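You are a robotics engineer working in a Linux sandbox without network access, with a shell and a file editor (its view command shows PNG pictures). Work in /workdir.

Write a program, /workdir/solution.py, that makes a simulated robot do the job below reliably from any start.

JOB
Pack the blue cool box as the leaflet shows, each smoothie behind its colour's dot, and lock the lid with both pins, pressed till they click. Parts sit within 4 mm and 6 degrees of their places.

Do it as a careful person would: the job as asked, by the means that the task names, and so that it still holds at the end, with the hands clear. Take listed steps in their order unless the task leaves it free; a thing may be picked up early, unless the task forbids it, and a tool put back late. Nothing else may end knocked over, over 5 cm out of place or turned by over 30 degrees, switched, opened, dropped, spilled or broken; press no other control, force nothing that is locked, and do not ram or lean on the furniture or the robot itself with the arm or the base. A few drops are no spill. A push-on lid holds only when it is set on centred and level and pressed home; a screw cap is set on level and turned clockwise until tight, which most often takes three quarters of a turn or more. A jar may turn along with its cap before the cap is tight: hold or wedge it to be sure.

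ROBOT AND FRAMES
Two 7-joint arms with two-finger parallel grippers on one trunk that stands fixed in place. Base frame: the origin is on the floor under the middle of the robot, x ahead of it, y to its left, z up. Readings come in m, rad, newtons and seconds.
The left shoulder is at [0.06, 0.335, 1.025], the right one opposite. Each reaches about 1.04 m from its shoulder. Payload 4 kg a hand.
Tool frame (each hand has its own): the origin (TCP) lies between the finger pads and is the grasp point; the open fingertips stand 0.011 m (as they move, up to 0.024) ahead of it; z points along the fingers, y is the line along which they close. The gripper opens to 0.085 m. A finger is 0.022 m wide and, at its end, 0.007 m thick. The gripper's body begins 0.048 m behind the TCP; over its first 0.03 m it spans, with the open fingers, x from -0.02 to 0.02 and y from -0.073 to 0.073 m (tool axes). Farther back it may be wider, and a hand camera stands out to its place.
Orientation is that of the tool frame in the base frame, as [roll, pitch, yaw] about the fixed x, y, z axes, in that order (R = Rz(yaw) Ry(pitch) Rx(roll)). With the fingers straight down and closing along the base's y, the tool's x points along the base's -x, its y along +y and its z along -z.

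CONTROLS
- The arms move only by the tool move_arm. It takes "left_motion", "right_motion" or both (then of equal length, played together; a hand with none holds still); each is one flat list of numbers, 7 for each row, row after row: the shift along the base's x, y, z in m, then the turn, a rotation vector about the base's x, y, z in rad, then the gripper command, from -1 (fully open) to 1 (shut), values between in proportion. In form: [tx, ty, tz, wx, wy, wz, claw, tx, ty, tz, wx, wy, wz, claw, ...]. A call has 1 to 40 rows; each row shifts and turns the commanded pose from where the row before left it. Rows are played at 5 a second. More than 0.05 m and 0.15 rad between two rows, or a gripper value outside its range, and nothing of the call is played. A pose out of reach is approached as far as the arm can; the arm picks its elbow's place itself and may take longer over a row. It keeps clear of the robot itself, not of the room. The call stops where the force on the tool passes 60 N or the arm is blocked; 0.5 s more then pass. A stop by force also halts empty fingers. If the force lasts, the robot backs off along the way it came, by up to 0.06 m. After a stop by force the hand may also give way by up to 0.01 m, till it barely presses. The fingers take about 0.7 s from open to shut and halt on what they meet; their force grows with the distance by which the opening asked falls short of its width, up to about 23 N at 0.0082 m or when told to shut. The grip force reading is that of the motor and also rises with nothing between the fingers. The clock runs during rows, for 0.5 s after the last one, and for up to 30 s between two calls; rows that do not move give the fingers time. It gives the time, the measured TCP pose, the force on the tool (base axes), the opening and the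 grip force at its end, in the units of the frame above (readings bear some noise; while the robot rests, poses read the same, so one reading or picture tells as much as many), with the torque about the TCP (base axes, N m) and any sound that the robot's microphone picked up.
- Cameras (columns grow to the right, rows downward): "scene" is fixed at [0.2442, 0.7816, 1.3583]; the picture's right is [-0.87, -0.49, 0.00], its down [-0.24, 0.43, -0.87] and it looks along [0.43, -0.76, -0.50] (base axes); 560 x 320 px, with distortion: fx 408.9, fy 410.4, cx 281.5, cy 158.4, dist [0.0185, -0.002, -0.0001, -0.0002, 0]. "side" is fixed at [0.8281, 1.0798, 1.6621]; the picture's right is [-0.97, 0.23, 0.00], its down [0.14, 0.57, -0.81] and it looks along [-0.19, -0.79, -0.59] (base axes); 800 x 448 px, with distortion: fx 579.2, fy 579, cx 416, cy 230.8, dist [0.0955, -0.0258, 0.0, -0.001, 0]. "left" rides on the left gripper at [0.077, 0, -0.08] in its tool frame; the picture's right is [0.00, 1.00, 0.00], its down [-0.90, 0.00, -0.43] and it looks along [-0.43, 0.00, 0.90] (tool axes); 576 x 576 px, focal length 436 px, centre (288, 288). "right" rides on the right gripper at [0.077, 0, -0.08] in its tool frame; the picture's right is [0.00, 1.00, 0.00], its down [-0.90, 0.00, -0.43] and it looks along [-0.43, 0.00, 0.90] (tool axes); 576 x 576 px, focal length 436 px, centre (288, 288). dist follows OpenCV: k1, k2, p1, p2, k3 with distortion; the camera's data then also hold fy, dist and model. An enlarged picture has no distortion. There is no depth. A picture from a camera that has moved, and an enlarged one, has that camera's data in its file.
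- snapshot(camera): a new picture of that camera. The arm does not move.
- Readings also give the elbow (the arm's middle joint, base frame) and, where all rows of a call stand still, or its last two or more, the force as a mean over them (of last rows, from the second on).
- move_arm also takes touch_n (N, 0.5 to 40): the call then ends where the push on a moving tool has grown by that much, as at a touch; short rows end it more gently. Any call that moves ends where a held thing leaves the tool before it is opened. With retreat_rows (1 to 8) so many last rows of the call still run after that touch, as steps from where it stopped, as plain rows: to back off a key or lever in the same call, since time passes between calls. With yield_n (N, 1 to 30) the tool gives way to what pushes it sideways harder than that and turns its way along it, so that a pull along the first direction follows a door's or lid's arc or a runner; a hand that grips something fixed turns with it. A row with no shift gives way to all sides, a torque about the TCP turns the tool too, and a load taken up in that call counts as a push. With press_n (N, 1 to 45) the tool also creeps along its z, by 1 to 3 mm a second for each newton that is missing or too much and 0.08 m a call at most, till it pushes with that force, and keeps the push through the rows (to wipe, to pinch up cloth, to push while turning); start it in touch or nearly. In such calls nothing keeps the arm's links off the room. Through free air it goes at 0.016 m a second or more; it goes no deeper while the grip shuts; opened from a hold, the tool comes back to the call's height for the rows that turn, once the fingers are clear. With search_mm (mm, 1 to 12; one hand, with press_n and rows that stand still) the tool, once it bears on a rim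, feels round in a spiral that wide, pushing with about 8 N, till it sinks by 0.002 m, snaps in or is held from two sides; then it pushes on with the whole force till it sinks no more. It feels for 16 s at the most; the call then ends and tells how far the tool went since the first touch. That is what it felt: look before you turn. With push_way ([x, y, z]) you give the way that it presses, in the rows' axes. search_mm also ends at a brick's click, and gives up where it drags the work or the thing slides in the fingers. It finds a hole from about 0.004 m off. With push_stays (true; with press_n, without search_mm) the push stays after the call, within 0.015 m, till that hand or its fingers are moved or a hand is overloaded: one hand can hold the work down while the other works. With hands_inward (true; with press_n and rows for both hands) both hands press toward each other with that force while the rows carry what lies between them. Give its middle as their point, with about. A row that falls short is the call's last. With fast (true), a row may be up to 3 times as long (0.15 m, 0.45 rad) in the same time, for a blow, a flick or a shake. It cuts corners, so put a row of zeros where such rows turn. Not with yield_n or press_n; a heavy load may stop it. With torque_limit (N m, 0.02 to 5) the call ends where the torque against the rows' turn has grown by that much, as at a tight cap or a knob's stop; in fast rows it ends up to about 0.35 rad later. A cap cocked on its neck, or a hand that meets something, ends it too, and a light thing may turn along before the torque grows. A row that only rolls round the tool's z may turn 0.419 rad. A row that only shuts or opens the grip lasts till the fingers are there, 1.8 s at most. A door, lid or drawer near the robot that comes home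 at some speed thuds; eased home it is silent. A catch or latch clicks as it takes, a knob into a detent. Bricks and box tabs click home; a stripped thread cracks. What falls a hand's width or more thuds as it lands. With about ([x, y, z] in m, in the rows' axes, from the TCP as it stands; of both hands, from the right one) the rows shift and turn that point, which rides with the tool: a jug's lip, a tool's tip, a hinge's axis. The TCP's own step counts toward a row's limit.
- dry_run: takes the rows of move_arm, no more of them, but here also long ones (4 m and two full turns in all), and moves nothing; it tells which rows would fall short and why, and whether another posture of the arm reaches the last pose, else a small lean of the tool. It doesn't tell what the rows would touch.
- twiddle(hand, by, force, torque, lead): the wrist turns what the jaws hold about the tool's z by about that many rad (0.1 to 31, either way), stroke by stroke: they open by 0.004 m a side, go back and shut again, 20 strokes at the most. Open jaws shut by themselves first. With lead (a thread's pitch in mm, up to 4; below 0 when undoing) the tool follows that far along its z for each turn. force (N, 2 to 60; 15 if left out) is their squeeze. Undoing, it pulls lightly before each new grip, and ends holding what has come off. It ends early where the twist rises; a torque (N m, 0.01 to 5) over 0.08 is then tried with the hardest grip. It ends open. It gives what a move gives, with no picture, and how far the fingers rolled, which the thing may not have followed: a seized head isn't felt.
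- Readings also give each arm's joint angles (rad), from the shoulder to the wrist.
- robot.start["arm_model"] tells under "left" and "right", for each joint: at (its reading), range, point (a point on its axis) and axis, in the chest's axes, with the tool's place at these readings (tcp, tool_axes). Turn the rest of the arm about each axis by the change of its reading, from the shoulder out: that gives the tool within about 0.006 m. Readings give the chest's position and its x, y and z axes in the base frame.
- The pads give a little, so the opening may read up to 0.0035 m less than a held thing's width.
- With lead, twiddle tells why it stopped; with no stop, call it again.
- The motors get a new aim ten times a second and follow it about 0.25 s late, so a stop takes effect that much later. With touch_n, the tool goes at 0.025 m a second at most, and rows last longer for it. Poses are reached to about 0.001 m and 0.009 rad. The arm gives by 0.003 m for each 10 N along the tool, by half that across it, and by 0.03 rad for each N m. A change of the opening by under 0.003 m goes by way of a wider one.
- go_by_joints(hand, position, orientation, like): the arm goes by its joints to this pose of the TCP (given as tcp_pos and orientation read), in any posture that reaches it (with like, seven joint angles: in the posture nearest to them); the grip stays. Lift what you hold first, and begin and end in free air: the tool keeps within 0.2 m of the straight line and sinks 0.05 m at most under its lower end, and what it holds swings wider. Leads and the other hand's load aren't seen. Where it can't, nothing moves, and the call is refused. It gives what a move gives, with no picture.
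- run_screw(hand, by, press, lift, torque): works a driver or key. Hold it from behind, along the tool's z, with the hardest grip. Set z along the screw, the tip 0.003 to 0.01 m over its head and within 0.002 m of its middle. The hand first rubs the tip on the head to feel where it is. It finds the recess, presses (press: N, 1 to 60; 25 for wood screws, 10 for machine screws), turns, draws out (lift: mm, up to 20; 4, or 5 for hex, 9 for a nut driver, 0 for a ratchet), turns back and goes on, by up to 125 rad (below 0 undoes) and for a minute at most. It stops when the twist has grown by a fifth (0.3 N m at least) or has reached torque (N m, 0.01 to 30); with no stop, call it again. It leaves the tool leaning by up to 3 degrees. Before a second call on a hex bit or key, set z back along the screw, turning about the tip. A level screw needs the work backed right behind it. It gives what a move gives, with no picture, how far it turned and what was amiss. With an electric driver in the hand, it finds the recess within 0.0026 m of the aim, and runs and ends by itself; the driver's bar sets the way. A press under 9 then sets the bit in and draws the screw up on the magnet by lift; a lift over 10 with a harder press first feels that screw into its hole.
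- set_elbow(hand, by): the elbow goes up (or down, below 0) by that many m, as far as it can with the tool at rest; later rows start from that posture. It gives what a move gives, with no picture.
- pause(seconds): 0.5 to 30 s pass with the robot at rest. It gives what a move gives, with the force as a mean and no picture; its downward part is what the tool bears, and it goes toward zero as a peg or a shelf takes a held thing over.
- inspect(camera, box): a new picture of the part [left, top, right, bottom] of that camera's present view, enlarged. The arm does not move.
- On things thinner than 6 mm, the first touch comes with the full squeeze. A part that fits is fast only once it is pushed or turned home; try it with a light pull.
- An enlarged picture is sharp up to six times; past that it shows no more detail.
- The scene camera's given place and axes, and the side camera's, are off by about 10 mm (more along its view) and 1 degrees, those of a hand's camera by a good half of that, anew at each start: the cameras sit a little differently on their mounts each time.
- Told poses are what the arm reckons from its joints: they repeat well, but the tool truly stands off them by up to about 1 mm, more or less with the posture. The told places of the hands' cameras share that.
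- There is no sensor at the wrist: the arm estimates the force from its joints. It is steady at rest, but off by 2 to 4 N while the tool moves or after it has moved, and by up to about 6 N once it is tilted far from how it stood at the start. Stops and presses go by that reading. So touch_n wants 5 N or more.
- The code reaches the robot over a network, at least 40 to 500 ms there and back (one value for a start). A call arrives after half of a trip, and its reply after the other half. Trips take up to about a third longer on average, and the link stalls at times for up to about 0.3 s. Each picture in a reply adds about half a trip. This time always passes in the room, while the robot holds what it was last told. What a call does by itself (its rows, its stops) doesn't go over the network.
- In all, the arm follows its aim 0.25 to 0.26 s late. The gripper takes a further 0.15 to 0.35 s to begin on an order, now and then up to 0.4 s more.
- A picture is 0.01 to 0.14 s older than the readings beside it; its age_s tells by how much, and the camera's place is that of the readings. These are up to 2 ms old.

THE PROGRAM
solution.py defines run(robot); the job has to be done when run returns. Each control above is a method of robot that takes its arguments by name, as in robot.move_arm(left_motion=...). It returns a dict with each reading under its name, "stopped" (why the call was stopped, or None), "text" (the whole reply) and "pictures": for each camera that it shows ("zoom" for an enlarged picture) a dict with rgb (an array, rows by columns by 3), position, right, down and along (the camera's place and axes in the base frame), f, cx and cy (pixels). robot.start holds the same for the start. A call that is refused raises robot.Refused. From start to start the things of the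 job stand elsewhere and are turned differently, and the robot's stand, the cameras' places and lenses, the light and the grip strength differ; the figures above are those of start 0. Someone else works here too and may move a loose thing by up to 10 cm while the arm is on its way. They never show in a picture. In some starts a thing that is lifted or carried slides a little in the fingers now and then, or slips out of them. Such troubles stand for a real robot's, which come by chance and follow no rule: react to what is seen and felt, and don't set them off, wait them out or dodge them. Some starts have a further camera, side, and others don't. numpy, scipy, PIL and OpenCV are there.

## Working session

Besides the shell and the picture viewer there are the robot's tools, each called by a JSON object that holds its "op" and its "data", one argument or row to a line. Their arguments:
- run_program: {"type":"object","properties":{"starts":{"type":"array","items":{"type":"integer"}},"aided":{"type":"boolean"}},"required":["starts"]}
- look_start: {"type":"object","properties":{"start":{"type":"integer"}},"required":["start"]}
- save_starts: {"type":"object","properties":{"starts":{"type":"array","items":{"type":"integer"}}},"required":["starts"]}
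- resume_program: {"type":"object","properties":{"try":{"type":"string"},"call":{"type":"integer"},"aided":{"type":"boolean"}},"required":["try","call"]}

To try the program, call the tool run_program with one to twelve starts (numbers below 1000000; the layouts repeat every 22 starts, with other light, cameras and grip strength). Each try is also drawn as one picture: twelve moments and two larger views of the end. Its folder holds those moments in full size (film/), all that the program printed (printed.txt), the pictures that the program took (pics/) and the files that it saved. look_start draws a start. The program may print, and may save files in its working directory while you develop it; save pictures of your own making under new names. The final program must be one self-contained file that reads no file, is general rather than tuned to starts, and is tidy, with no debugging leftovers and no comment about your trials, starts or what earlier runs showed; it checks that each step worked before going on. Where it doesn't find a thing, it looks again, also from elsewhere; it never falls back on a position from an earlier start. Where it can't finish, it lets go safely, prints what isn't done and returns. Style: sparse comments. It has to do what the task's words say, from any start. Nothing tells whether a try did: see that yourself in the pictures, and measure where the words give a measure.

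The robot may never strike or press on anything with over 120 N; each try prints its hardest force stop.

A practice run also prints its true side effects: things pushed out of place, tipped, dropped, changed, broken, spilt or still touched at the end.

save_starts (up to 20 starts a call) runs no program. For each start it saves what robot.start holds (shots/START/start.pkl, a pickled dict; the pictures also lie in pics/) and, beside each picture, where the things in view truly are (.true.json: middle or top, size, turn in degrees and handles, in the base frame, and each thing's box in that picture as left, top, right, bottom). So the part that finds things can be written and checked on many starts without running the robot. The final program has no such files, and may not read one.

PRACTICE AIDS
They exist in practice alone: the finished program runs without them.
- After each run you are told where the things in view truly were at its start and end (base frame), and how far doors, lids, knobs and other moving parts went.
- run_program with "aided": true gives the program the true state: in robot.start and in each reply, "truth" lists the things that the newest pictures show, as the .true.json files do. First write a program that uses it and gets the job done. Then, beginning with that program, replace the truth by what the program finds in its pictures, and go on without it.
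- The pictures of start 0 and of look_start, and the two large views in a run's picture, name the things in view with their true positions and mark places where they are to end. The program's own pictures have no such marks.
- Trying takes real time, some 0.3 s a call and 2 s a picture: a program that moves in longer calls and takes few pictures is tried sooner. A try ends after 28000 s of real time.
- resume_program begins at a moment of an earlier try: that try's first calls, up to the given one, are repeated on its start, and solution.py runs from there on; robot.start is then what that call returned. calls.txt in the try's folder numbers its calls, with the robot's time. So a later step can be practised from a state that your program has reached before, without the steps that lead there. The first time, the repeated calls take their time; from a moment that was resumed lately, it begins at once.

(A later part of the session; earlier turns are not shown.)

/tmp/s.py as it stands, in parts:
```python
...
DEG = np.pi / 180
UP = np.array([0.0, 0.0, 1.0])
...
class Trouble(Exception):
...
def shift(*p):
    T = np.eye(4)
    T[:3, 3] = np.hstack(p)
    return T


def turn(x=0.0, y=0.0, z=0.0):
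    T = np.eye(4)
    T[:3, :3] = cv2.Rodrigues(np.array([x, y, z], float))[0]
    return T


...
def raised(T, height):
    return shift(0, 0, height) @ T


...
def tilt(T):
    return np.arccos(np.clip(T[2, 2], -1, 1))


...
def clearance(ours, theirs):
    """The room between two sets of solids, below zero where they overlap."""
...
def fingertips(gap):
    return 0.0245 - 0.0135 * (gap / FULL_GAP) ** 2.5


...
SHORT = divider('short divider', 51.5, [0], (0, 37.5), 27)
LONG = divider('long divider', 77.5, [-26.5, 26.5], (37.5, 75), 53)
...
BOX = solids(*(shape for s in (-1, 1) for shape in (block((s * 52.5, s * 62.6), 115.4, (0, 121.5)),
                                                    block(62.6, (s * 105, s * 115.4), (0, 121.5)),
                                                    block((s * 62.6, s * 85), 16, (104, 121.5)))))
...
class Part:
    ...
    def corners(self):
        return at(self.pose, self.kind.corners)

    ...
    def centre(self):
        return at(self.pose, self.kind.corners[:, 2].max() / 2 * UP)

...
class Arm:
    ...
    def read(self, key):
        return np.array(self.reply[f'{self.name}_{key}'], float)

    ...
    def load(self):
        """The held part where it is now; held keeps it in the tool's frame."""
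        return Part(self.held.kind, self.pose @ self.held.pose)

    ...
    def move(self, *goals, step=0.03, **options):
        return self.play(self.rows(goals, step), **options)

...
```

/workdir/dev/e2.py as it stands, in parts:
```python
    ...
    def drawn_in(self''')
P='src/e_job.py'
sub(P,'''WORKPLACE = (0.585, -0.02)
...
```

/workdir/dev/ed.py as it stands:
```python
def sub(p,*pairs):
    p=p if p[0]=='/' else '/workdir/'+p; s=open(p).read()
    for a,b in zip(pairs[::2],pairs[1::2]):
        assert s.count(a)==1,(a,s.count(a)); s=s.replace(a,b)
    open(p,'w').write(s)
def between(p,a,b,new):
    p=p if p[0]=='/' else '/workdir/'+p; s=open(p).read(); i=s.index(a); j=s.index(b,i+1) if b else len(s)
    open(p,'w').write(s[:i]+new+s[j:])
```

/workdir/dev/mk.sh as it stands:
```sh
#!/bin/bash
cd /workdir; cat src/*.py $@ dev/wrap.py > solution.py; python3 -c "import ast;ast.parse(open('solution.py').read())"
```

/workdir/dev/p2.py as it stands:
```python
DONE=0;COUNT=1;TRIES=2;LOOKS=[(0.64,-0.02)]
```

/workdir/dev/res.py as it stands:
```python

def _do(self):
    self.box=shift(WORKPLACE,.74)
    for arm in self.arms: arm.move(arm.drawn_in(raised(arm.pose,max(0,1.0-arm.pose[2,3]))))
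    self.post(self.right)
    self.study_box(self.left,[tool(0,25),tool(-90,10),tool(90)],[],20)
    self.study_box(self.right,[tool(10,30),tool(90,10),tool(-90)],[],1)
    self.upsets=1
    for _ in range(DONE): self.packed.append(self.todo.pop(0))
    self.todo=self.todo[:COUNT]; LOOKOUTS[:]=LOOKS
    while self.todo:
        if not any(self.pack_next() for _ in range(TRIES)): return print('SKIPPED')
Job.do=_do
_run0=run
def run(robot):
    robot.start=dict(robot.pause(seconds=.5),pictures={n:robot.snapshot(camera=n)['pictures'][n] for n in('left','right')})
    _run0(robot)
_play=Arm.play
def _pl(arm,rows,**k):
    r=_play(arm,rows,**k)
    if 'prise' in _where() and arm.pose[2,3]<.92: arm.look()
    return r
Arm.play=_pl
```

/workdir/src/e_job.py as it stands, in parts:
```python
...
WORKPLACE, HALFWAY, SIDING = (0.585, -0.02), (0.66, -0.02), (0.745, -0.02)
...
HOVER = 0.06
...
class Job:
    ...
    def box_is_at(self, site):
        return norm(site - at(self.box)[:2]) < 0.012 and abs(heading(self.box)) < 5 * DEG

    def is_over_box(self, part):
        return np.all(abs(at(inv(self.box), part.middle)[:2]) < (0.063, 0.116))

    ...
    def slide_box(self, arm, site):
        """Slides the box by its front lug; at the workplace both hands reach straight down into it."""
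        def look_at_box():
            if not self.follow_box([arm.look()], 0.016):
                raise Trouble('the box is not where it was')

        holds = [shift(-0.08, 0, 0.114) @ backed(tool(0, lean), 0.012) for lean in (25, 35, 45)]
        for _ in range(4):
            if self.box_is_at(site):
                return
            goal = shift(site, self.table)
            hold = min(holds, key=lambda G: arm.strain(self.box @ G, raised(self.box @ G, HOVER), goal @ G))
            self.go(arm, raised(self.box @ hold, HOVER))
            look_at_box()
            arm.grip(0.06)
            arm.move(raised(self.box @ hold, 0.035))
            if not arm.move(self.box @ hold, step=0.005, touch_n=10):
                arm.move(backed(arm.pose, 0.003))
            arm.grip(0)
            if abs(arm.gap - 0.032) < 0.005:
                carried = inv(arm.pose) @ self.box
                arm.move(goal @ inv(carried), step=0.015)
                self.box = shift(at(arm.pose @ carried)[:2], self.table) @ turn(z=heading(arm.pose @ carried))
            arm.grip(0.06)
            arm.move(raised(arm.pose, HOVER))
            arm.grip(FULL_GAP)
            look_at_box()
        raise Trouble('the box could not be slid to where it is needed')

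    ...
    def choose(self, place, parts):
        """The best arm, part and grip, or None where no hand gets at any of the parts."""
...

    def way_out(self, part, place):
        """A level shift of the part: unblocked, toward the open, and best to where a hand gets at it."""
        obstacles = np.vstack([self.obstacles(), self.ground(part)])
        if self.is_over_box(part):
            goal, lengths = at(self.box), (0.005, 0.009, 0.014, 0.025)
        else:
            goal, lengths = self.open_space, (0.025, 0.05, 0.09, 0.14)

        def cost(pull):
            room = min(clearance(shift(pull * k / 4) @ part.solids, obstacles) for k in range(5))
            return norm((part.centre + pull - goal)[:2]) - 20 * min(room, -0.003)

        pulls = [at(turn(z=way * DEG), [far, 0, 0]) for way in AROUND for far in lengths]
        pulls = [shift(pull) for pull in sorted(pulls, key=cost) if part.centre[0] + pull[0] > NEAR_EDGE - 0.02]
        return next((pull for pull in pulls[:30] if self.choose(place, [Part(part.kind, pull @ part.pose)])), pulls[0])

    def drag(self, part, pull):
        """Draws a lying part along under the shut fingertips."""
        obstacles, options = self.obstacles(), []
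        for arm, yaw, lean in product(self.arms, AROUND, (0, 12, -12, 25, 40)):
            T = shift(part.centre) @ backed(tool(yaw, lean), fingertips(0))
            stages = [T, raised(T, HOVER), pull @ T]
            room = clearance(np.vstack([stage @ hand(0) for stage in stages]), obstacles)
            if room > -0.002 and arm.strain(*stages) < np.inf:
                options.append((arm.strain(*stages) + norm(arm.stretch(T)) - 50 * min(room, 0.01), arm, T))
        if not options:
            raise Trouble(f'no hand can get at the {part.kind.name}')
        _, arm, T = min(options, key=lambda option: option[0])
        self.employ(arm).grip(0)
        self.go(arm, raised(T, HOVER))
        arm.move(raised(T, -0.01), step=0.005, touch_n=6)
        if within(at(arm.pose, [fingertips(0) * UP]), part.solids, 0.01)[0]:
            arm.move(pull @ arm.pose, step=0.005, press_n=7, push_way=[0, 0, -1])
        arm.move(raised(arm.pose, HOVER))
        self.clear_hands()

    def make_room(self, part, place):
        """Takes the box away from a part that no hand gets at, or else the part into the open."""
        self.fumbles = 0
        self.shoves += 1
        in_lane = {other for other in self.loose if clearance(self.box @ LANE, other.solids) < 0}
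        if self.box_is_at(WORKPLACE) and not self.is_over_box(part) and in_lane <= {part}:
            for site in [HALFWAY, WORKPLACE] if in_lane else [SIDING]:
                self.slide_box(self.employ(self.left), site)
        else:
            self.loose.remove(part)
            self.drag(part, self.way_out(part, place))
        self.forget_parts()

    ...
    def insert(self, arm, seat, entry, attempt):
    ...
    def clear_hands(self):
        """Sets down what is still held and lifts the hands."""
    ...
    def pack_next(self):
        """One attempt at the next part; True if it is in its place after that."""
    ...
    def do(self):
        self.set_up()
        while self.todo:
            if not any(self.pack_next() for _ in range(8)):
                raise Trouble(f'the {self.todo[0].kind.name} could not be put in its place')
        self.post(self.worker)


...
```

```bash
cd /workdir; for r in 025_start3 025_start7; do echo == $r; sed -n '/INJECTED/,$p' runs/$r/printed.txt | grep -a " prise t\|looking again\|FOUND short\|SEATED\|NO GRIP\|SKIP\| take t" | grep -av " pic" | cut -c1-150 | head -60; done
```

```text
== 025_start3
 FOUND short divider [0.589 0.01  0.753] tilt 89.2 yaw 2.4 | err [-0.8 -0.1 -0.8] true tilt 90 yaw 92.0
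NO GRIP short divider [0.589 0.01  0.753] tilt 89.2 yaw 2.4 | err [-0.8 -0.1 -0.8] true tilt 90 yaw 92.0
the packed short divider was in the way; looking again.
SEATED short divider False
 FOUND short divider [0.584 0.009 0.753] tilt 89.9 yaw -0.6 | err [-1.1  0.7 -0.7] true tilt 90 yaw 90.0
 FOUND short divider [ 0.707 -0.039  0.79 ] tilt 90.1 yaw 13.7 | err [-1.3 -0.4 -1.1] true tilt 90 yaw -3.0
NO GRIP short divider [0.584 0.009 0.753] tilt 89.9 yaw -0.6 | err [-1.1  0.7 -0.7] true tilt 90 yaw 90.0
   #180 r prise t 439.1 [0.5899, -0.0512, 0.8993] [2.984, -0.124, -0.028] F [-0.3, 1.8, -2.4] gap 0.0853  
   #184 r prise t 452.6 [0.5898, -0.049, 0.7855] [3.112, -0.129, -0.04] F [-0.9, 2.0, -1.6] gap 0.0  
   #188 r prise t 465.1 [0.5935, 0.024, 0.8546] [-2.264, -0.084, -0.143] F [-0.7, 0.0, 0.6] gap 0.0441 {'touch_n': 20} 
   #189 r prise t 466.6 [0.5937, 0.0166, 0.8372] [-2.433, -0.089, -0.131] F [0.2, 1.2, 0.0] gap 0.0441 {'touch_n': 10} 
   #190 r prise t 468.4 [0.5935, 0.0163, 0.8373] [-2.438, -0.091, -0.127] F [0.5, -0.7, 0.6] gap 0.0032  
   #191 r prise t 470.0 [0.5834, -0.021, 0.8825] [-2.433, -0.089, -0.129] F [0.1, 1.7, 0.9] gap 0.0032  
SEATED short divider True
 FOUND short divider [ 0.707 -0.04   0.79 ] tilt 90.1 yaw 70.0 | err [-1.2 -0.6 -0.9] true tilt 90 yaw -3.0
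 FOUND short divider [ 0.578 -0.047  0.789] tilt 3.5 yaw 88.1 | err [-0.  -2.2 -0.6] true tilt 0 yaw -2.0
   #258 r take t 628.6 [0.708, -0.0421, 0.8451] [-2.99, 0.002, -0.01] F [2.0, 2.2, -1.0] gap 0.0029  
the short divider slipped out of the right hand; looking again.
SEATED short divider False
 FOUND short divider [ 0.723 -0.081  0.739] tilt 87.5 yaw 10.5 | err [-0.8  0.3 -2.3] true tilt 90 yaw 100.0
 FOUND short divider [ 0.577 -0.046  0.789] tilt 0.0 yaw 88.1 | err [-0.7 -0.6 -0.8] true tilt 0 yaw -2.0
   #299 r take t 750.0 [0.7295, -0.0943, 0.7661] [3.068, -0.007, 1.751] F [-5.9, 0.6, 19.1] gap 0.0171  
   #300 r take t 752.5 [0.7294, -0.0947, 0.7665] [3.07, -0.005, 1.751] F [-0.6, 2.2, -0.6] gap 0.0853  
   #301 r take t 753.5 [0.7225, -0.0976, 0.7884] [3.098, -0.004, 1.75] F [0.6, 2.2, -2.1] gap 0.0853  
the fingers did not get the short divider; looking again.
SEATED short divider False
 FOUND short divider [ 0.768 -0.069  0.74 ] tilt 90.3 yaw 13.2 | err [-0.9  0.1 -1. ] true tilt 90 yaw 103.0
 FOUND short divider [ 0.577 -0.045  0.789] tilt 0.0 yaw 88.1 | err [-0.5  0.1 -0.7] true tilt 0 yaw -2.0
NO GRIP short divider [ 0.768 -0.069  0.74 ] tilt 90.3 yaw 13.2 | err [-0.9  0.1 -1. ] true tilt 90 yaw 103.0
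 FOUND short divider [ 0.768 -0.069  0.74 ] tilt 90.9 yaw 13.1 | err [-0.5  0.3 -0.7] true tilt 90 yaw 103.0
 FOUND short divider [ 0.584 -0.045  0.79 ] tilt 179.2 yaw -90.0 | err [-4.6  0.7 -0.3] true tilt 0 yaw 0.0
NO GRIP short divider [ 0.768 -0.069  0.74 ] tilt 90.9 yaw 13.1 | err [-0.5  0.3 -0.7] true tilt 90 yaw 103.0
 FOUND short divider [ 0.768 -0.069  0.74 ] tilt 90.4 yaw 13.3 | err [-0.6  0.3 -1.1] true tilt 90 yaw 103.0
 FOUND short divider [ 0.594 -0.045  0.789] tilt 179.5 yaw -89.9 | err [ 6.1  1.  -0.5] true tilt 0 yaw 0.0
NO GRIP short divider [ 0.768 -0.069  0.74 ] tilt 90.4 yaw 13.3 | err [-0.6  0.3 -1.1] true tilt 90 yaw 103.0
 FOUND short divider [ 0.768 -0.069  0.74 ] tilt 90.2 yaw 13.3 | err [-0.8  0.2 -0.9] true tilt 90 yaw 103.0
 FOUND short divider [ 0.586 -0.045  0.79 ] tilt 0.0 yaw 90.2 | err [-0.9 -0.2 -0.5] true tilt 0 yaw 0.0
NO GRIP short divider [ 0.768 -0.069  0.74 ] tilt 90.2 yaw 13.3 | err [-0.8  0.2 -0.9] true tilt 90 yaw 103.0
 FOUND short divider [ 0.769 -0.069  0.74 ] tilt 90.8 yaw 13.0 | err [-0.2  0.3 -0.9] true tilt 90 yaw 103.0
 FOUND short divider [ 0.588 -0.045  0.79 ] tilt 0.0 yaw 90.1 | err [ 0.1  0.8 -0.4] true tilt 0 yaw 0.0
NO GRIP short divider [ 0.769 -0.069  0.74 ] tilt 90.8 yaw 13.0 | err [-0.2  0.3 -0.9] true tilt 90 yaw 103.0
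 FOUND short divider [ 0.768 -0.069  0.74 ] tilt 90.2 yaw 13.2 | err [-0.8  0.3 -1.1] true tilt 90 yaw 103.0
 FOUND short divider [ 0.59  -0.046  0.789] tilt 2.6 yaw 90.1 | err [-0.3 -0.9 -0.9] true tilt 0 yaw 0.0
NO GRIP short divider [ 0.768 -0.069  0.74 ] tilt 90.2 yaw 13.2 | err [-0.8  0.3 -1.1] true tilt 90 yaw 103.0
 FOUND short divider [ 0.768 -0.069  0.74 ] tilt 91.1 yaw 13.1 | err [-0.8  0.5 -0.5] true tilt 90 yaw 103.0
 FOUND short divider [ 0.589 -0.044  0.79 ] tilt 0.0 yaw 90.3 | err [-0.9  1.2 -0.2] true tilt 0 yaw 0.0
NO GRIP short divider [ 0.768 -0.069  0.74 ] tilt 91.1 yaw 13.1 | err [-0.8  0.5 -0.5] true tilt 90 yaw 103.0
no hand can get at the short divider; looking again.
SEATED short divider False
 FOUND short divider [ 0.768 -0.069  0.74 ] tilt 90.3 yaw 13.2 | err [-0.8  0.4 -1.1] true tilt 90 yaw 103.0
 FOUND short divider [ 0.585 -0.044  0.789] tilt 179.4 yaw -89.7 | err [-4.9  0.6 -0.6] true tilt 0 yaw 0.0
NO GRIP short divider [ 0.768 -0.069  0.74 ] tilt 90.3 yaw 13.2 | err [-0.8  0.4 -1.1] true tilt 90 yaw 103.0
no hand can get at the short divider; looking again.
SEATED short divider False
 FOUND short divider [ 0.768 -0.069  0.74 ] tilt 90.3 yaw 13.3 | err [-0.5  0.3 -1.2] true tilt 90 yaw 103.0
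 FOUND short divider [ 0.585 -0.045  0.789] tilt 179.6 yaw -89.7 | err [-4.9 -0.1 -0.5] true tilt 0 yaw 0.0
NO GRIP short divider [ 0.768 -0.069  0.74 ] tilt 90.3 yaw 13.3 | err [-0.5  0.3 -1.2] true tilt 90 yaw 103.0
no hand can get at the short divider; looking again.
SEATED short divider False
SKIPPED
== 025_start7
 FOUND short divider [0.593 0.015 0.753] tilt 89.7 yaw 3.7 | err [ 0.3 -0.9 -1.3] true tilt 90 yaw 94.0
NO GRIP short divider [0.593 0.015 0.753] tilt 89.7 yaw 3.7 | err [ 0.3 -0.9 -1.3] true tilt 90 yaw 94.0
the packed short divider was in the way; looking again.
SEATED short divider False
 FOUND short divider [0.591 0.014 0.753] tilt 89.9 yaw 2.5 | err [-0.  -0.8 -1.3] true tilt 90 yaw 93.0
 FOUND short divider [ 0.686 -0.097  0.742] tilt 90.2 yaw 0.2 | err [0.1 1.1 0.9] true tilt 90 yaw 90.0
NO GRIP short divider [0.591 0.014 0.753] tilt 89.9 yaw 2.5 | err [-0.  -0.8 -1.3] true tilt 90 yaw 93.0
   #199 r prise t 516.4 [0.5954, -0.0459, 0.901] [2.985, -0.115, 0.01] F [-2.3, 0.0, 0.2] gap 0.0853  
   #203 r prise t 529.1 [0.5966, -0.0461, 0.7871] [3.11, -0.129, -0.002] F [-1.8, -0.6, 0.2] gap 0.0  
   #207 r prise t 540.9 [0.596, 0.0254, 0.8533] [-2.266, -0.082, -0.098] F [-0.3, 2.4, -1.6] gap 0.0443 {'touch_n': 20} 
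   #208 r prise t 542.5 [0.5968, 0.0192, 0.8382] [-2.438, -0.096, -0.084] F [0.0, 0.5, -1.0] gap 0.0443 {'touch_n': 10} 
   #209 r prise t 544.3 [0.5966, 0.0188, 0.8377] [-2.443, -0.098, -0.084] F [0.4, -1.2, 0.3] gap 0.0031  
   #210 r prise t 545.6 [0.5887, -0.0184, 0.8839] [-2.438, -0.098, -0.082] F [-0.7, 1.5, 1.0] gap 0.0028  
SEATED short divider True
 FOUND short divider [ 0.684 -0.098  0.749] tilt 90.7 yaw 0.0 | err [-1.7 -0.2  7.5] true tilt 90 yaw 90.0
 FOUND short divider [ 0.584 -0.044  0.789] tilt 2.0 yaw -90.2 | err [ 0.2 -0.1 -1.1] true tilt 0 yaw 0.0
NO GRIP short divider [ 0.684 -0.098  0.749] tilt 90.7 yaw 0.0 | err [-1.7 -0.2  7.5] true tilt 90 yaw 90.0
 FOUND short divider [ 0.736 -0.087  0.74 ] tilt 90.1 yaw 23.5 | err [ 0.2 -1.6 -1.3] true tilt 90 yaw 114.0
 FOUND short divider [ 0.588 -0.049  0.789] tilt 0.0 yaw 89.7 | err [ 0.8 -1.2 -0.9] true tilt 0 yaw 0.0
NO GRIP short divider [ 0.736 -0.087  0.74 ] tilt 90.1 yaw 23.5 | err [ 0.2 -1.6 -1.3] true tilt 90 yaw 114.0
 FOUND short divider [ 0.736 -0.087  0.739] tilt 89.7 yaw 23.6 | err [ 0.1 -1.8 -1.8] true tilt 90 yaw 114.0
   #362 r take t 942.4 [0.7277, -0.0635, 0.7557] [3.138, -0.004, 1.99] F [-1.7, 0.4, 8.9] gap 0.0747  
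the short divider slipped out of the right hand; looking again.
SEATED short divider False
 FOUND short divider [0.913 0.034 0.75 ] tilt 75.1 yaw -78.7 | err [ 2.4 14.5  9.2] true tilt 90 yaw 104.0
NO GRIP short divider [0.913 0.034 0.75 ] tilt 75.1 yaw -78.7 | err [ 2.4 14.5  9.2] true tilt 90 yaw 104.0
 FOUND short divider [0.911 0.018 0.74 ] tilt 89.0 yaw -165.9 | err [ 0.4 -1.9 -1.5] true tilt 90 yaw 104.0
 FOUND short divider [ 0.742 -0.049  0.79 ] tilt 0.0 yaw 89.7 | err [ 0.3 -1.2 -0.3] true tilt 0 yaw 0.0
NO GRIP short divider [0.911 0.018 0.74 ] tilt 89.0 yaw -165.9 | err [ 0.4 -1.9 -1.5] true tilt 90 yaw 104.0
no hand can get at the short divider; looking again.
SEATED short divider False
 FOUND short divider [0.912 0.018 0.74 ] tilt 88.1 yaw -166.1 | err [ 0.6 -1.6 -1.4] true tilt 90 yaw 104.0
 FOUND short divider [ 0.742 -0.048  0.79 ] tilt 0.0 yaw 89.7 | err [ 0.2 -0.4 -0.3] true tilt 0 yaw 0.0
NO GRIP short divider [0.912 0.018 0.74 ] tilt 88.1 yaw -166.1 | err [ 0.6 -1.6 -1.4] true tilt 90 yaw 104.0
no hand can get at the short divider; looking again.
SEATED short divider False
 FOUND short divider [0.912 0.018 0.739] tilt 88.2 yaw -166.0 | err [ 0.7 -1.7 -2.1] true tilt 90 yaw 104.0
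 FOUND short divider [ 0.743 -0.049  0.788] tilt 0.0 yaw 90.2 | err [ 1.  -1.  -1.5] true tilt 0 yaw 0.0
NO GRIP short divider [0.912 0.018 0.739] tilt 88.2 yaw -166.0 | err [ 0.7 -1.7 -2.1] true tilt 90 yaw 104.0
no hand can get at the short divider; looking again.
SEATED short divider False
 FOUND short divider [0.911 0.018 0.739] tilt 89.5 yaw -165.9 | err [ 0.2 -1.7 -1.6] true tilt 90 yaw 104.0
 FOUND short divider [ 0.742 -0.048  0.79 ] tilt 0.0 yaw 90.0 | err [0.1 0.4 0.1] true tilt 0 yaw 0.0
NO GRIP short divider [0.911 0.018 0.739] tilt 89.5 yaw -165.9 | err [ 0.2 -1.7 -1.6] true tilt 90 yaw 104.0
no hand can get at the short divider; looking again.
SEATED short divider False
SKIPPED
```

```bash
cd /workdir && python3 - <<'EOF'
import sys; sys.path.insert(0,'dev')
from ed import *
sub('src/e_job.py',"""        if self.box_is_at(WORKPLACE) and not self.is_over_box(part) and in_lane <= {part}:
""","""        is_near = part.corners[:, 0].min() < HALFWAY[0] + 0.05 and not self.is_over_box(part)
        if self.box_is_at(WORKPLACE) and is_near and in_lane <= {part}:
""","(0, 12, -12, 25, 40)","(0, 12, -12, 25, 40, 55)")
EOF
cat dev/u.py | head -40; tail -30 dev/t31.py; sed -n '/#362/,/#366/p' runs/025_start7/printed.txt | cut -c1-250
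```

```text
import pickle,glob,cv2,numpy as np,json,os
def load(run):
    d=glob.glob(f'/workdir/runs/{run}')[0]
    log,notes=pickle.load(open(d+'/log.pkl','rb'))
    fs=sorted([f for f in glob.glob(d+'/pics/*.png') if not os.path.basename(f).startswith('000_')],key=lambda f:int(os.path.basename(f).split('_')[0]))
    fs=fs[-len(log):]
    for l,f in zip(log,fs): l['file']=f
    return log,notes
def pic(l):
    return dict(l['pic'],rgb=cv2.imread(l['file'])[...,::-1].copy())
def mont(ims,cols,out='/workdir/dev/a.png',sc=1):
    ims=[cv2.resize(i,None,fx=sc,fy=sc,interpolation=cv2.INTER_AREA) if sc!=1 else i for i in ims]
    H=max(i.shape[0] for i in ims);W=max(i.shape[1] for i in ims)
    ims=[cv2.copyMakeBorder(i,0,H-i.shape[0],0,W-i.shape[1],0) for i in ims]
    while len(ims)%cols: ims.append(np.zeros_like(ims[0]))
    cv2.imwrite(out,np.vstack([np.hstack(ims[i:i+cols]) for i in range(0,len(ims),cols)]))
if __name__=='__main__':
    import sys
    log,_=load(sys.argv[1]); ims=[]
    for k in sys.argv[4:]:
        for i in (range(*map(int,k.split(':'))) if ':' in k else [int(k)]):
            if i>=len(log): break
            im=cv2.imread(log[i]['file']); cv2.putText(im,f"{i} {log[i]['cam']} {log[i]['tag']}",(4,20),0,.7,(0,255,255),2); ims.append(im)
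    mont(ims,int(sys.argv[2]),sc=float(sys.argv[3]))
from env import *
for gap,y in((0,-.055),(0,0),(.044,-.008)):
  for sg in(-8,-2):
    print('gap',gap,'y',y,'slant',sg)
    for lean in(0,5,8,11,14,18):
        print('  lean',lean,[round(1000*clearance(shift(x0*MM,y,FLOOR+.011*np.sin(lean*DEG))@turn(x=sg*DEG)@shift(0,-gap/2-.007,0)@backed(tool(0,lean),fingertips(gap))@hand(gap),BOX)) for x0 in(0,10,15,20,25,30,35)])
   #362 r take t 942.4 [0.7277, -0.0635, 0.7557] [3.138, -0.004, 1.99] F [-1.7, 0.4, 8.9] gap 0.0747  
   #364 r hand_over/carry t 945.2 [0.6584, -0.0341, 0.9849] [3.135, -0.005, 1.991] F [-1.0, -0.5, 0.5] gap 0.0747  
   #365 pic89 right hand_over/measure_aloft
   #366 pic90 left hand_over/measure_aloft
```

```bash
cd /workdir && sed -n '/#366/,/slipped/p' runs/025_start7/printed.txt | cut -c1-330 | head; sed -n '/#258/,/slipped/p' runs/025_start3/printed.txt | cut -c1-330 | head -8;  sed -n '/#29[4] /,/#301/p' runs/025_start3/printed.txt | cut -c1-250; cat dev/env.py; grep -l "way_out\|choose" dev/t*.py
```

```text
   #366 pic90 left hand_over/measure_aloft
 TRACK hand_over/measure_aloft/measure [89, 90] share 0.90 moved [0.8 0.3 3.1] [0.1 0.1 0.1] short divider [ 0.669 -0.056  0.971] tilt 89.8 yaw 24.0 | err [0.6 0.  0. ] true tilt 90 yaw 114.0
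   #368 r hand_over t 950.2 [0.6898, -0.0348, 0.9802] [-2.744, 0.039, -0.342] F [-0.9, 1.6, -1.4] gap 0.0313  ['heard: thud', 'stopped in row 20 (right hand): the held thing left the tool; the commanded pose is now the measured one']
the short divider slipped out of the right hand; looking again.
   #258 r take t 628.6 [0.708, -0.0421, 0.8451] [-2.99, 0.002, -0.01] F [2.0, 2.2, -1.0] gap 0.0029  
   #260 r hand_over/carry t 630.7 [0.6875, -0.0499, 0.994] [-2.986, -0.007, -0.012] F [-0.6, 0.6, -0.5] gap 0.0  ['stopped in row 8 (right hand): the held thing left the tool; the commanded pose is now the measured one']
the short divider slipped out of the right hand; looking again.
   #294 r hover t 743.3 [0.7213, -0.0973, 0.8378] [3.089, -0.01, 1.752] F [0.5, 2.7, -2.7] gap 0.0853  
   #295 pic73 right take/reach_for
 TRACK take/reach_for [73] share 0.79 moved [ 0.4 -1.4  0. ] [-0.   0.  -0.2] short divider [ 0.724 -0.082  0.739] tilt 87.5 yaw 10.3 | err [-0.2 -1.1 -2.3] true tilt 90 yaw 100.0
   #296 r take/reach_for t 744.4 [0.7213, -0.0972, 0.838] [3.089, -0.01, 1.752] F [0.4, 4.0, -2.1] gap 0.0853  
   #297 r take/reach_for t 745.4 [0.7237, -0.0963, 0.7938] [3.098, -0.016, 1.752] F [-0.9, 2.0, -0.9] gap 0.0853  
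   #298 r take/reach_for t 747.7 [0.7258, -0.0965, 0.753] [3.1, -0.005, 1.752] F [-0.8, 1.4, 4.5] gap 0.0853 {'touch_n': 8} 
   #299 r take t 750.0 [0.7295, -0.0943, 0.7661] [3.068, -0.007, 1.751] F [-5.9, 0.6, 19.1] gap 0.0171  
   #300 r take t 752.5 [0.7294, -0.0947, 0.7665] [3.07, -0.005, 1.751] F [-0.6, 2.2, -0.6] gap 0.0853  
   #301 r take t 753.5 [0.7225, -0.0976, 0.7884] [3.098, -0.004, 1.75] F [0.6, 2.2, -2.1] gap 0.0853  
import sys,glob,pickle,time; sys.path.insert(0,'/workdir/dev')
from u import *
for f in sorted(glob.glob('/workdir/src/*.py')): exec(compile(open(f).read(),f,'exec'))
np.set_printoptions(suppress=True,linewidth=200)
class FakeArm:
    def __init__(s,name): s.name=name; s.mount=np.eye(4); s.white=np.array([190,170,148],np.float32)
def arms(notes):
    A={n:FakeArm(n) for n in('left','right')}
    for n in notes:
        if n[0]=='cal': A[n[1]].mount=n[2]; A[n[1]].box=n[3]
        if n[0]=='white': A[n[1]].white=n[2]
    return A
def tcp(l,n=None):
    n=n or l['cam']; T=shift(l['read'][n+'_tcp_pos']); T[:3,:3]=Rotation.from_euler('xyz',l['read'][n+'_orientation']).as_matrix(); return T
def V(l,A): return View(pic(l),A[l['cam']],np.vstack([tcp(l,n)@hand(min(.085,max(0,l['read'][n+'_finger_gap']))) for n in A]))
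def rect(v,o,u,w,ur,wr,sc=5,grid=10):
    U,V=np.meshgrid(np.arange(ur[0],ur[1],1/sc),np.arange(wr[1],wr[0],-1/sc))
    P=np.array(o)+(U[...,None]*u+V[...,None]*w)/1000
    uv=v.project(P).astype(np.float32)
    im=cv2.remap((255*(v.rgb[...,::-1]/255.)**.7).astype(np.uint8),uv[...,0],uv[...,1],cv2.INTER_CUBIC)
    for a in range(-200,200,grid):
        c=int(round((a-ur[0])*sc)); r=int(round((wr[1]-a)*sc))
        cv2.putText(im,str(a),(c-8,12),0,.35,(0,255,255)); cv2.putText(im,str(a),(0,r+3),0,.35,(0,255,255))
        for b in range(-200,200,grid): cv2.circle(im,(c,int(round((wr[1]-b)*sc))),1,(255,0,0),-1)
    return im
def overlay(v,items,sc=1,covers=(),txt=''):
    im=cv2.resize((255*(v.rgb[...,::-1]/255)**.8).astype(np.uint8),None,fx=sc,fy=sc,interpolation=cv2.INTER_CUBIC)
    def dots(uv,c):
        for p in uv[v.shows(uv)]: cv2.circle(im,tuple(np.round(((p+.5)*sc-.5)*16).astype(int).tolist()),18,c,-1,cv2.LINE_AA,4)
    for T,edges in items:
        seen=inv(v.pose)@T
        for col,P,W in edges(at(inv(seen))):
            ok=~hidden(at(v.pose),at(T,P),np.vstack([v.hands,*covers]))
            dots(v.pixels(at(seen,P[ok])),(255,0,255)); m=match_edges(v,seen,covers,col,P,W,.0012); dots(v.pixels(at(seen,m[0])),(0,255,0))
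    cv2.putText(im,txt,(4,20),0,.7,(0,255,255),2)
    return im
KINDS={'short divider':SHORT,'long divider':LONG,'ice pack':ICE,'cool box lid':LID,'locking pin':PIN,**{k.name+' bottle':k for k in SMOOTHIES}}
BYNAME={k.name:k for k in KINDS.values()}
def tframe(t):
    a=t['yaw']+(0 if t['name']=='ice pack' else 90)
    if 'bottle' in t['name'] or 'pin' in t['name']: a=0
    T=shift(t['centre'][:2],t['foot_top_z'][0])@turn(z=a*DEG)
    if 'divider' in t['name'] and 2<=t['tilt']<=8: T=T@shift(0,0,.0375)@turn(y=-t['tilt']*DEG)@shift(0,0,-.0375)
    return T
def centre_of(p): return at(p.pose,(p.kind.corners.min(0)+p.kind.corners.max(0))/2-(.002*UP if p.kind is LID else 0))
def err(p,truth):
    c=[t for t in truth if KINDS.get(t['name']) is p.kind]
    if not c: return 'no truth'
    t=min(c,key=lambda t:norm(t['centre']-centre_of(p)))
    return f"err {np.round((centre_of(p)-t['centre'])*1000,1)} tilt {tilt(p.pose)/DEG:.1f}/{t['tilt']}"+('' if p.kind.is_round else f" dyaw {((heading(p.pose)-heading(tframe(t)))/DEG+90)%180-90:.1f}")
```

```bash
cd /workdir && python3 - <<'EOF'
import glob,re
for f in sorted(glob.glob('runs/*/printed.txt')):
    L=open(f,errors='ignore').read().split('\n')
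    for i,l in enumerate(L):
        m=re.search(r'#\d+ (\w) take t (\S+) (\[.*?\]) (\[.*?\]) F (\[.*?\]) gap (0.07\d*)',l)
        if m:
            out='?'
            for k in L[i+1:i+60]:
                if 'left the tool' in k: out='SLIP '+re.sub(r'\[.*?\] \[.*?\] F \[.*?\]','',k.strip())[:110]; break
                if 'SEATED' in k or 'looking again' in k: out=k[:80]; break
            print(f[5:18],*m.groups(),out)
EOF
```

```text
014_start12/p r 396.7 [0.5482, 0.1124, 0.7572] [-3.113, 0.0, -0.096] [0.4, -1.4, 10.4] 0.0716 SLIP #209 r hand_over/carry t 397.9  gap 0.0384  ['stopped in row 3 (right hand): the held thing left the tool; the
014_start12/p r 557.3 [0.5487, 0.1001, 0.7553] [3.14, 0.003, 3.042] [0.0, -1.7, 8.1] 0.0753 SEATED short divider True
014_start19/p l 349.0 [0.5962, 0.0849, 0.761] [-3.14, 0.15, -1.444] [0.0, -0.2, 0.0] 0.0748 SEATED long divider True
014_start22/p l 360.1 [0.5899, 0.0726, 0.7563] [-3.128, 0.085, -1.562] [-2.0, -0.1, 8.5] 0.0756 SEATED short divider True
014_start25/p r 541.9 [0.5994, 0.1047, 0.7552] [3.141, -0.01, 1.51] [-1.4, -0.1, 6.7] 0.0748 SEATED short divider True
014_start27/p l 410.6 [0.5877, 0.0728, 0.7572] [-3.105, 0.066, -1.607] [-1.0, -0.8, 6.4] 0.0756 SEATED short divider True
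016_start18/p l 224.5 [0.5652, 0.0119, 0.7966] [-3.14, 0.182, 0.016] [-0.4, 1.1, 0.6] 0.0748 ?
017_start1/pr r 269.2 [0.5581, 0.1285, 0.7998] [2.773, 0.028, 1.573] [0.1, -1.2, -0.1] 0.0748 SEATED short divider True
017_start11/p r 220.9 [0.4965, 0.1446, 0.7614] [-3.051, -0.311, 0.159] [-2.6, -2.8, 8.2] 0.0751 SEATED short divider True
017_start18/p l 378.9 [0.5427, 0.0733, 0.8759] [-3.116, -0.012, -1.018] [1.2, 2.0, 5.1] 0.0751 SEATED short divider True
018_start18/p l 465.0 [0.6105, 0.1402, 0.7564] [3.13, 0.091, -1.546] [0.5, 1.0, 3.7] 0.0748 SEATED short divider True
024_start3/pr l 389.5 [0.7863, 0.0386, 0.7574] [-3.142, -0.267, 0.246] [-0.7, -1.1, 6.2] 0.0748 SLIP #232 l hand_over/carry t 391.6  gap 0.02  ['heard: thud', 'stopped in row 8 (left hand): the held thing left t
024_start3/pr l 440.6 [0.7813, 0.0133, 0.7575] [-3.14, -0.27, -0.009] [-1.5, -0.9, 7.7] 0.0748 SLIP #261 l hand_over/carry t 443.4  gap 0.0357  ['heard: thud, thud', 'stopped in row 10 (left hand): the held thi
024_start3/pr l 610.0 [0.7794, 0.1044, 0.7573] [-3.14, -0.269, -0.002] [-0.7, 0.5, 8.5] 0.0748 SLIP #356 l hand_over t 620.9  gap 0.0371  ['heard: thud, thud', 'stopped in row 25 (left hand): the held thing lef
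025_start7/pr r 942.4 [0.7277, -0.0635, 0.7557] [3.138, -0.004, 1.99] [-1.7, 0.4, 8.9] 0.0747 SLIP #368 r hand_over t 950.2  gap 0.0313  ['heard: thud', 'stopped in row 20 (right hand): the held thing left the
```

```bash
cd /workdir && cat > dev/t32.py <<'EOF'
from env import *
class R: start=pickle.load(open(sorted(glob.glob('/workdir/shots/*/start.pkl'))[0],'rb'))
rng=np.random.default_rng(int(sys.argv[1]))
def trial(kind,x,y,yaw):
    j=Job(R); j.box=shift(WORKPLACE,.74); place=[p for p in j.todo if p.kind is kind][0]
    c=kind.corners[:,2].max()/2
    pose=shift(x,y,.74+abs(kind.corners[:,0]).max())@turn(z=yaw*DEG)@turn(y=np.pi/2)@shift(0,0,-c); log=[]
    part=Part(kind,pose)
    if clearance(part.solids,j.box@BOX)<0 or j.is_over_box(part): return None
    for a in j.arms:
        a.grip=lambda g:None; a.move=lambda *a,**k:True
    j.employ=lambda a:a; j.go=lambda *a:None; j.clear_hands=lambda:None
    def slide(arm,site):
        if site==HALFWAY: part.pose=shift(max(0,HALFWAY[0]+.063-part.corners[:,0].min()),0,0)@part.pose
        j.box=shift(site,.74); log.append(f'box{site[0]}')
    j.slide_box=slide
    def drag(p,pull):
        Job.drag(j,p,pull); part.pose=shift(*rng.normal(0,.004,2),0)@pull@part.pose; log.append('drag%s'%np.round(part.centre[:2],2))
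    j.drag=drag
    for _ in range(6):
        j.loose=[part]
        ch=j.choose(place,[part])
        if ch: return log+['OK lean %d'%round(180-tilt(part.pose@ch[2].pose)/DEG)]
        try: j.make_room(part,place)
        except Trouble: return log+['DEAD']
    return log+['GAVE UP']
for _ in range(int(sys.argv[2])):
    k=[SHORT,LONG][rng.integers(2)]; x,y,yaw=rng.uniform(.62,.95),rng.uniform(-.25,.4),rng.uniform(0,180)
    r=trial(k,x,y,yaw)
    if r: print(k.name[:5],round(x,2),round(y,2),round(yaw),*r,flush=True)
EOF
cd dev; export OMP_NUM_THREADS=1; (timeout 500 python3 t32.py 1 22 > /tmp/a1 2>&1 &  timeout 500 python3 t32.py 2 22 > /tmp/a2 2>&1; wait); cat /tmp/a1 /tmp/a2
```

```text
short 0.93 -0.16 171 drag[ 0.8  -0.15] drag[ 0.75 -0.07] OK lean 15
long  0.8 -0.23 136 OK lean 0
long  0.73 0.26 55 OK lean 0
long  0.77 -0.16 73 OK lean 0
long  0.71 0.24 50 OK lean 0
short 0.78 0.39 173 OK lean 15
short 0.8 -0.07 29 DEAD
long  0.94 0.09 21 drag[0.8  0.08] OK lean 15
short 0.92 -0.22 95 drag[ 0.85 -0.1 ] OK lean 15
long  0.83 0.3 107 OK lean 15
long  0.9 0.08 92 drag[0.78 0.01] OK lean 15
short 0.89 0.19 142 drag[0.77 0.13] OK lean 15
short 0.65 0.31 155 OK lean 0
short 0.91 0.06 49 drag[ 0.79 -0.01] OK lean 15
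short 0.9 -0.07 39 DEAD
long  0.83 0.27 173 drag[0.76 0.16] drag[0.72 0.08] OK lean 0
long  0.63 0.19 165 OK lean 0
long  0.89 0.33 119 drag[0.83 0.21] OK lean 15
long  0.89 -0.21 149 drag[ 0.82 -0.09] OK lean 15
short 0.72 0.2 32 OK lean 0
short 0.65 0.16 68 OK lean 0
long  0.72 0.28 17 OK lean 0
short 0.82 0.22 34 OK lean 15
long  0.71 0.18 101 OK lean 0
long  0.83 0.38 123 OK lean 15
short 0.75 -0.13 62 OK lean 0
long  0.91 0.25 57 drag[0.85 0.14] OK lean 15
long  0.85 -0.18 19 drag[ 0.73 -0.11] OK lean 0
long  0.9 0.17 73 drag[0.83 0.05] OK lean 15
long  0.9 0.03 161 DEAD
short 0.89 0.07 125 drag[0.78 0.  ] drag[ 0.76 -0.02] OK lean 15
long  0.63 0.21 82 OK lean 0
short 0.9 0.0 175 DEAD
long  0.82 0.25 73 OK lean 15
short 0.66 -0.24 150 OK lean 0
short 0.77 0.07 112 OK lean 15
short 0.79 0.36 135 OK lean 0
short 0.82 0.08 174 DEAD
long  0.69 0.2 100 OK lean 0
short 0.72 0.35 141 OK lean 0
```

```bash
cd /workdir && python3 - <<'EOF'
import sys; sys.path.insert(0,'dev')
from ed import *
sub('src/e_job.py','''    def way_out(self, part, place):
        """A level shift of the part: unblocked, toward the open, and best to where a hand gets at it."""''','''    def ways_out(self, part, place):
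        """Level shifts of the part, best first: unblocked, toward the open, and to where a hand gets at it."""''',
'''        return next((pull for pull in pulls[:30] if self.choose(place, [Part(part.kind, pull @ part.pose)])), pulls[0])
''','''        yield from (pull for pull in pulls[:30] if self.choose(place, [Part(part.kind, pull @ part.pose)]))
        yield from pulls[:15]
''','''            self.drag(part, self.way_out(part, place))
''','''            if not any(self.drag(part, pull) for pull in self.ways_out(part, place)):
                raise Trouble(f'no hand can get at the {part.kind.name}')
''','''        if not options:
            raise Trouble(f'no hand can get at the {part.kind.name}')
        _, arm, T = min''','''        if not options:
            return False
        _, arm, T = min''','''        arm.move(raised(arm.pose, HOVER))
        self.clear_hands()
''','''        arm.move(raised(arm.pose, HOVER))
        self.clear_hands()
        return True
''','"""Draws a lying part along under the shut fingertips."""','"""Draws a lying part along under the shut fingertips; False where no hand has room for that."""')
sub('dev/t32.py',"        Job.drag(j,p,pull); part.pose","        if not Job.drag(j,p,pull): return False\n        part.pose","part.centre[:2],2))\n","part.centre[:2],2)); return True\n")
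EOF
cd dev; export OMP_NUM_THREADS=1; (timeout 500 python3 t32.py 1 30 > /tmp/a1 2>&1 &  timeout 500 python3 t32.py 2 30 > /tmp/a2 2>&1; wait); cat /tmp/a1 /tmp/a2 | grep -c OK;  cat /tmp/a1 /tmp/a2 | grep -v OK; cd ..; grep -n "" runs/025_start3/calls.txt | sed -n 301,306p; echo "DONE=1;COUNT=2;TRIES=3;LOOKS=[(0.64,-0.02),(0.82,0.1)]" > dev/p2.py; sed -i 's/    while self.todo:/    while len(self.packed)<=DONE:/; /^_play=/,$d' dev/res.py; dev/mk.sh dev/p2.py dev/res.py
```

```text
50
301:301 753.5 s move_arm
302:302 754.5 s move_arm
303:303 756.2 s move_arm
304:304 757.2 s move_arm
305:305 757.2 s snapshot
306:306 757.4 s dry_run
```

{"op": "resume_program", "data": {
  "try": "025_start3",
  "call": 304,
  "aided": true
}}

```text
start 3: the program ran to its end; ended at 984 s after 112 calls; force stops 0; side effects: none; picture: runs/026_start3/film.png
truly, at the start (base frame, m): blue cool box middle [0.784, 0.002, 0.801], turned -95.0 degrees; short divider middle [0.608, 0.361, 0.785], turned -91.0 degrees; short divider middle [0.604, 0.225, 0.785], turned -91.0 degrees; long divider middle [0.561, 0.294, 0.785], turned -91.0 degrees; ice pack middle [0.659, 0.359, 0.799], turned -1.0 degrees; ice pack middle [0.655, 0.224, 0.799], turned -1.0 degrees; green smoothie bottle middle [0.588, -0.224, 0.799], turned -93.0 degrees; green smoothie bottle middle [0.673, -0.228, 0.799], turned -93.0 degrees; yellow smoothie bottle middle [0.584, -0.309, 0.799], turned -93.0 degrees; yellow smoothie bottle middle [0.669, -0.313, 0.799], turned -93.0 degrees; purple smoothie bottle middle [0.58, -0.394, 0.799], turned -93.0 degrees; purple smoothie bottle middle [0.665, -0.397, 0.799], turned -93.0 degrees; cool box lid middle [0.789, 0.288, 0.772], turned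 -91.0 degrees; locking pin middle [0.772, -0.26, 0.766], turned -93.0 degrees; locking pin middle [0.768, -0.33, 0.766], turned -93.0 degrees; yellow packing board middle [0.707, 0.29, 0.751], turned -91.0 degrees
truly, at the end (base frame, m): blue cool box middle [0.579, -0.019, 0.801], turned -92.0 degrees; short divider middle [0.578, -0.045, 0.79], turned -2.0 degrees; short divider middle [0.58, 0.008, 0.79], turned -2.0 degrees; long divider middle [0.561, 0.294, 0.785], turned -91.0 degrees; ice pack middle [0.659, 0.359, 0.799], turned -1.0 degrees; ice pack middle [0.655, 0.224, 0.799], turned -1.0 degrees; green smoothie bottle middle [0.588, -0.224, 0.799], turned -93.0 degrees; green smoothie bottle middle [0.673, -0.228, 0.799], turned -93.0 degrees; yellow smoothie bottle middle [0.584, -0.309, 0.799], turned -93.0 degrees; yellow smoothie bottle middle [0.669, -0.313, 0.799], turned -93.0 degrees; purple smoothie bottle middle [0.58, -0.394, 0.799], turned -93.0 degrees; purple smoothie bottle middle [0.665, -0.397, 0.799], turned -93.0 degrees; cool box lid middle [0.789, 0.288, 0.772], turned -91.0 degrees; locking pin middle [0.772, -0.26, 0.766], turned -93.0 degrees; locking pin middle [0.768, -0.33, 0.766], turned -93.0 degrees; yellow packing board middle [0.707, 0.29, 0.751], turned -91.0 degrees
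                                                                                                                                                                                                                                                                                                                                                                                                                                                                                                                                                                                                                                                                                                                                                                                                                                                                                                                                                                                                                                                                                                                                                                                                                                                                                                                                                                                                                                                                                                                                                                                                                                                                                                                                                                                                                                                                                                                                                                                                                                                                                                                                                                                                                                                                                                                                                                                                                                                                                                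                                                                                                end
```

```bash
cd /workdir && python3 - <<'EOF'
import sys; sys.path.insert(0,'dev')
from ed import *
sub('src/e_job.py',"            if not any(self.pack_next() for _ in range(8)):","            if self.upsets > 40 or not any(self.pack_next() for _ in range(8)):")
EOF
cat src/*.py > solution.py; python3 -c "import ast;ast.parse(open('solution.py').read())"; awk 'length>120' solution.py; wc -l solution.py; grep -n "truth\|open(\|pickle\|print(" solution.py; rm -rf old/src_027; cp -r src old/src_027
```

```text
1558 solution.py
1106:                print(f'{trouble}; looking again.')
1527:            print(f'{trouble}; looking again.')
1555:        print('The cool box is packed and both pins have clicked.')
1558:        print(f'Stopped: {trouble}. Not done: {", ".join(place.kind.name for place in job.todo)}.')
```

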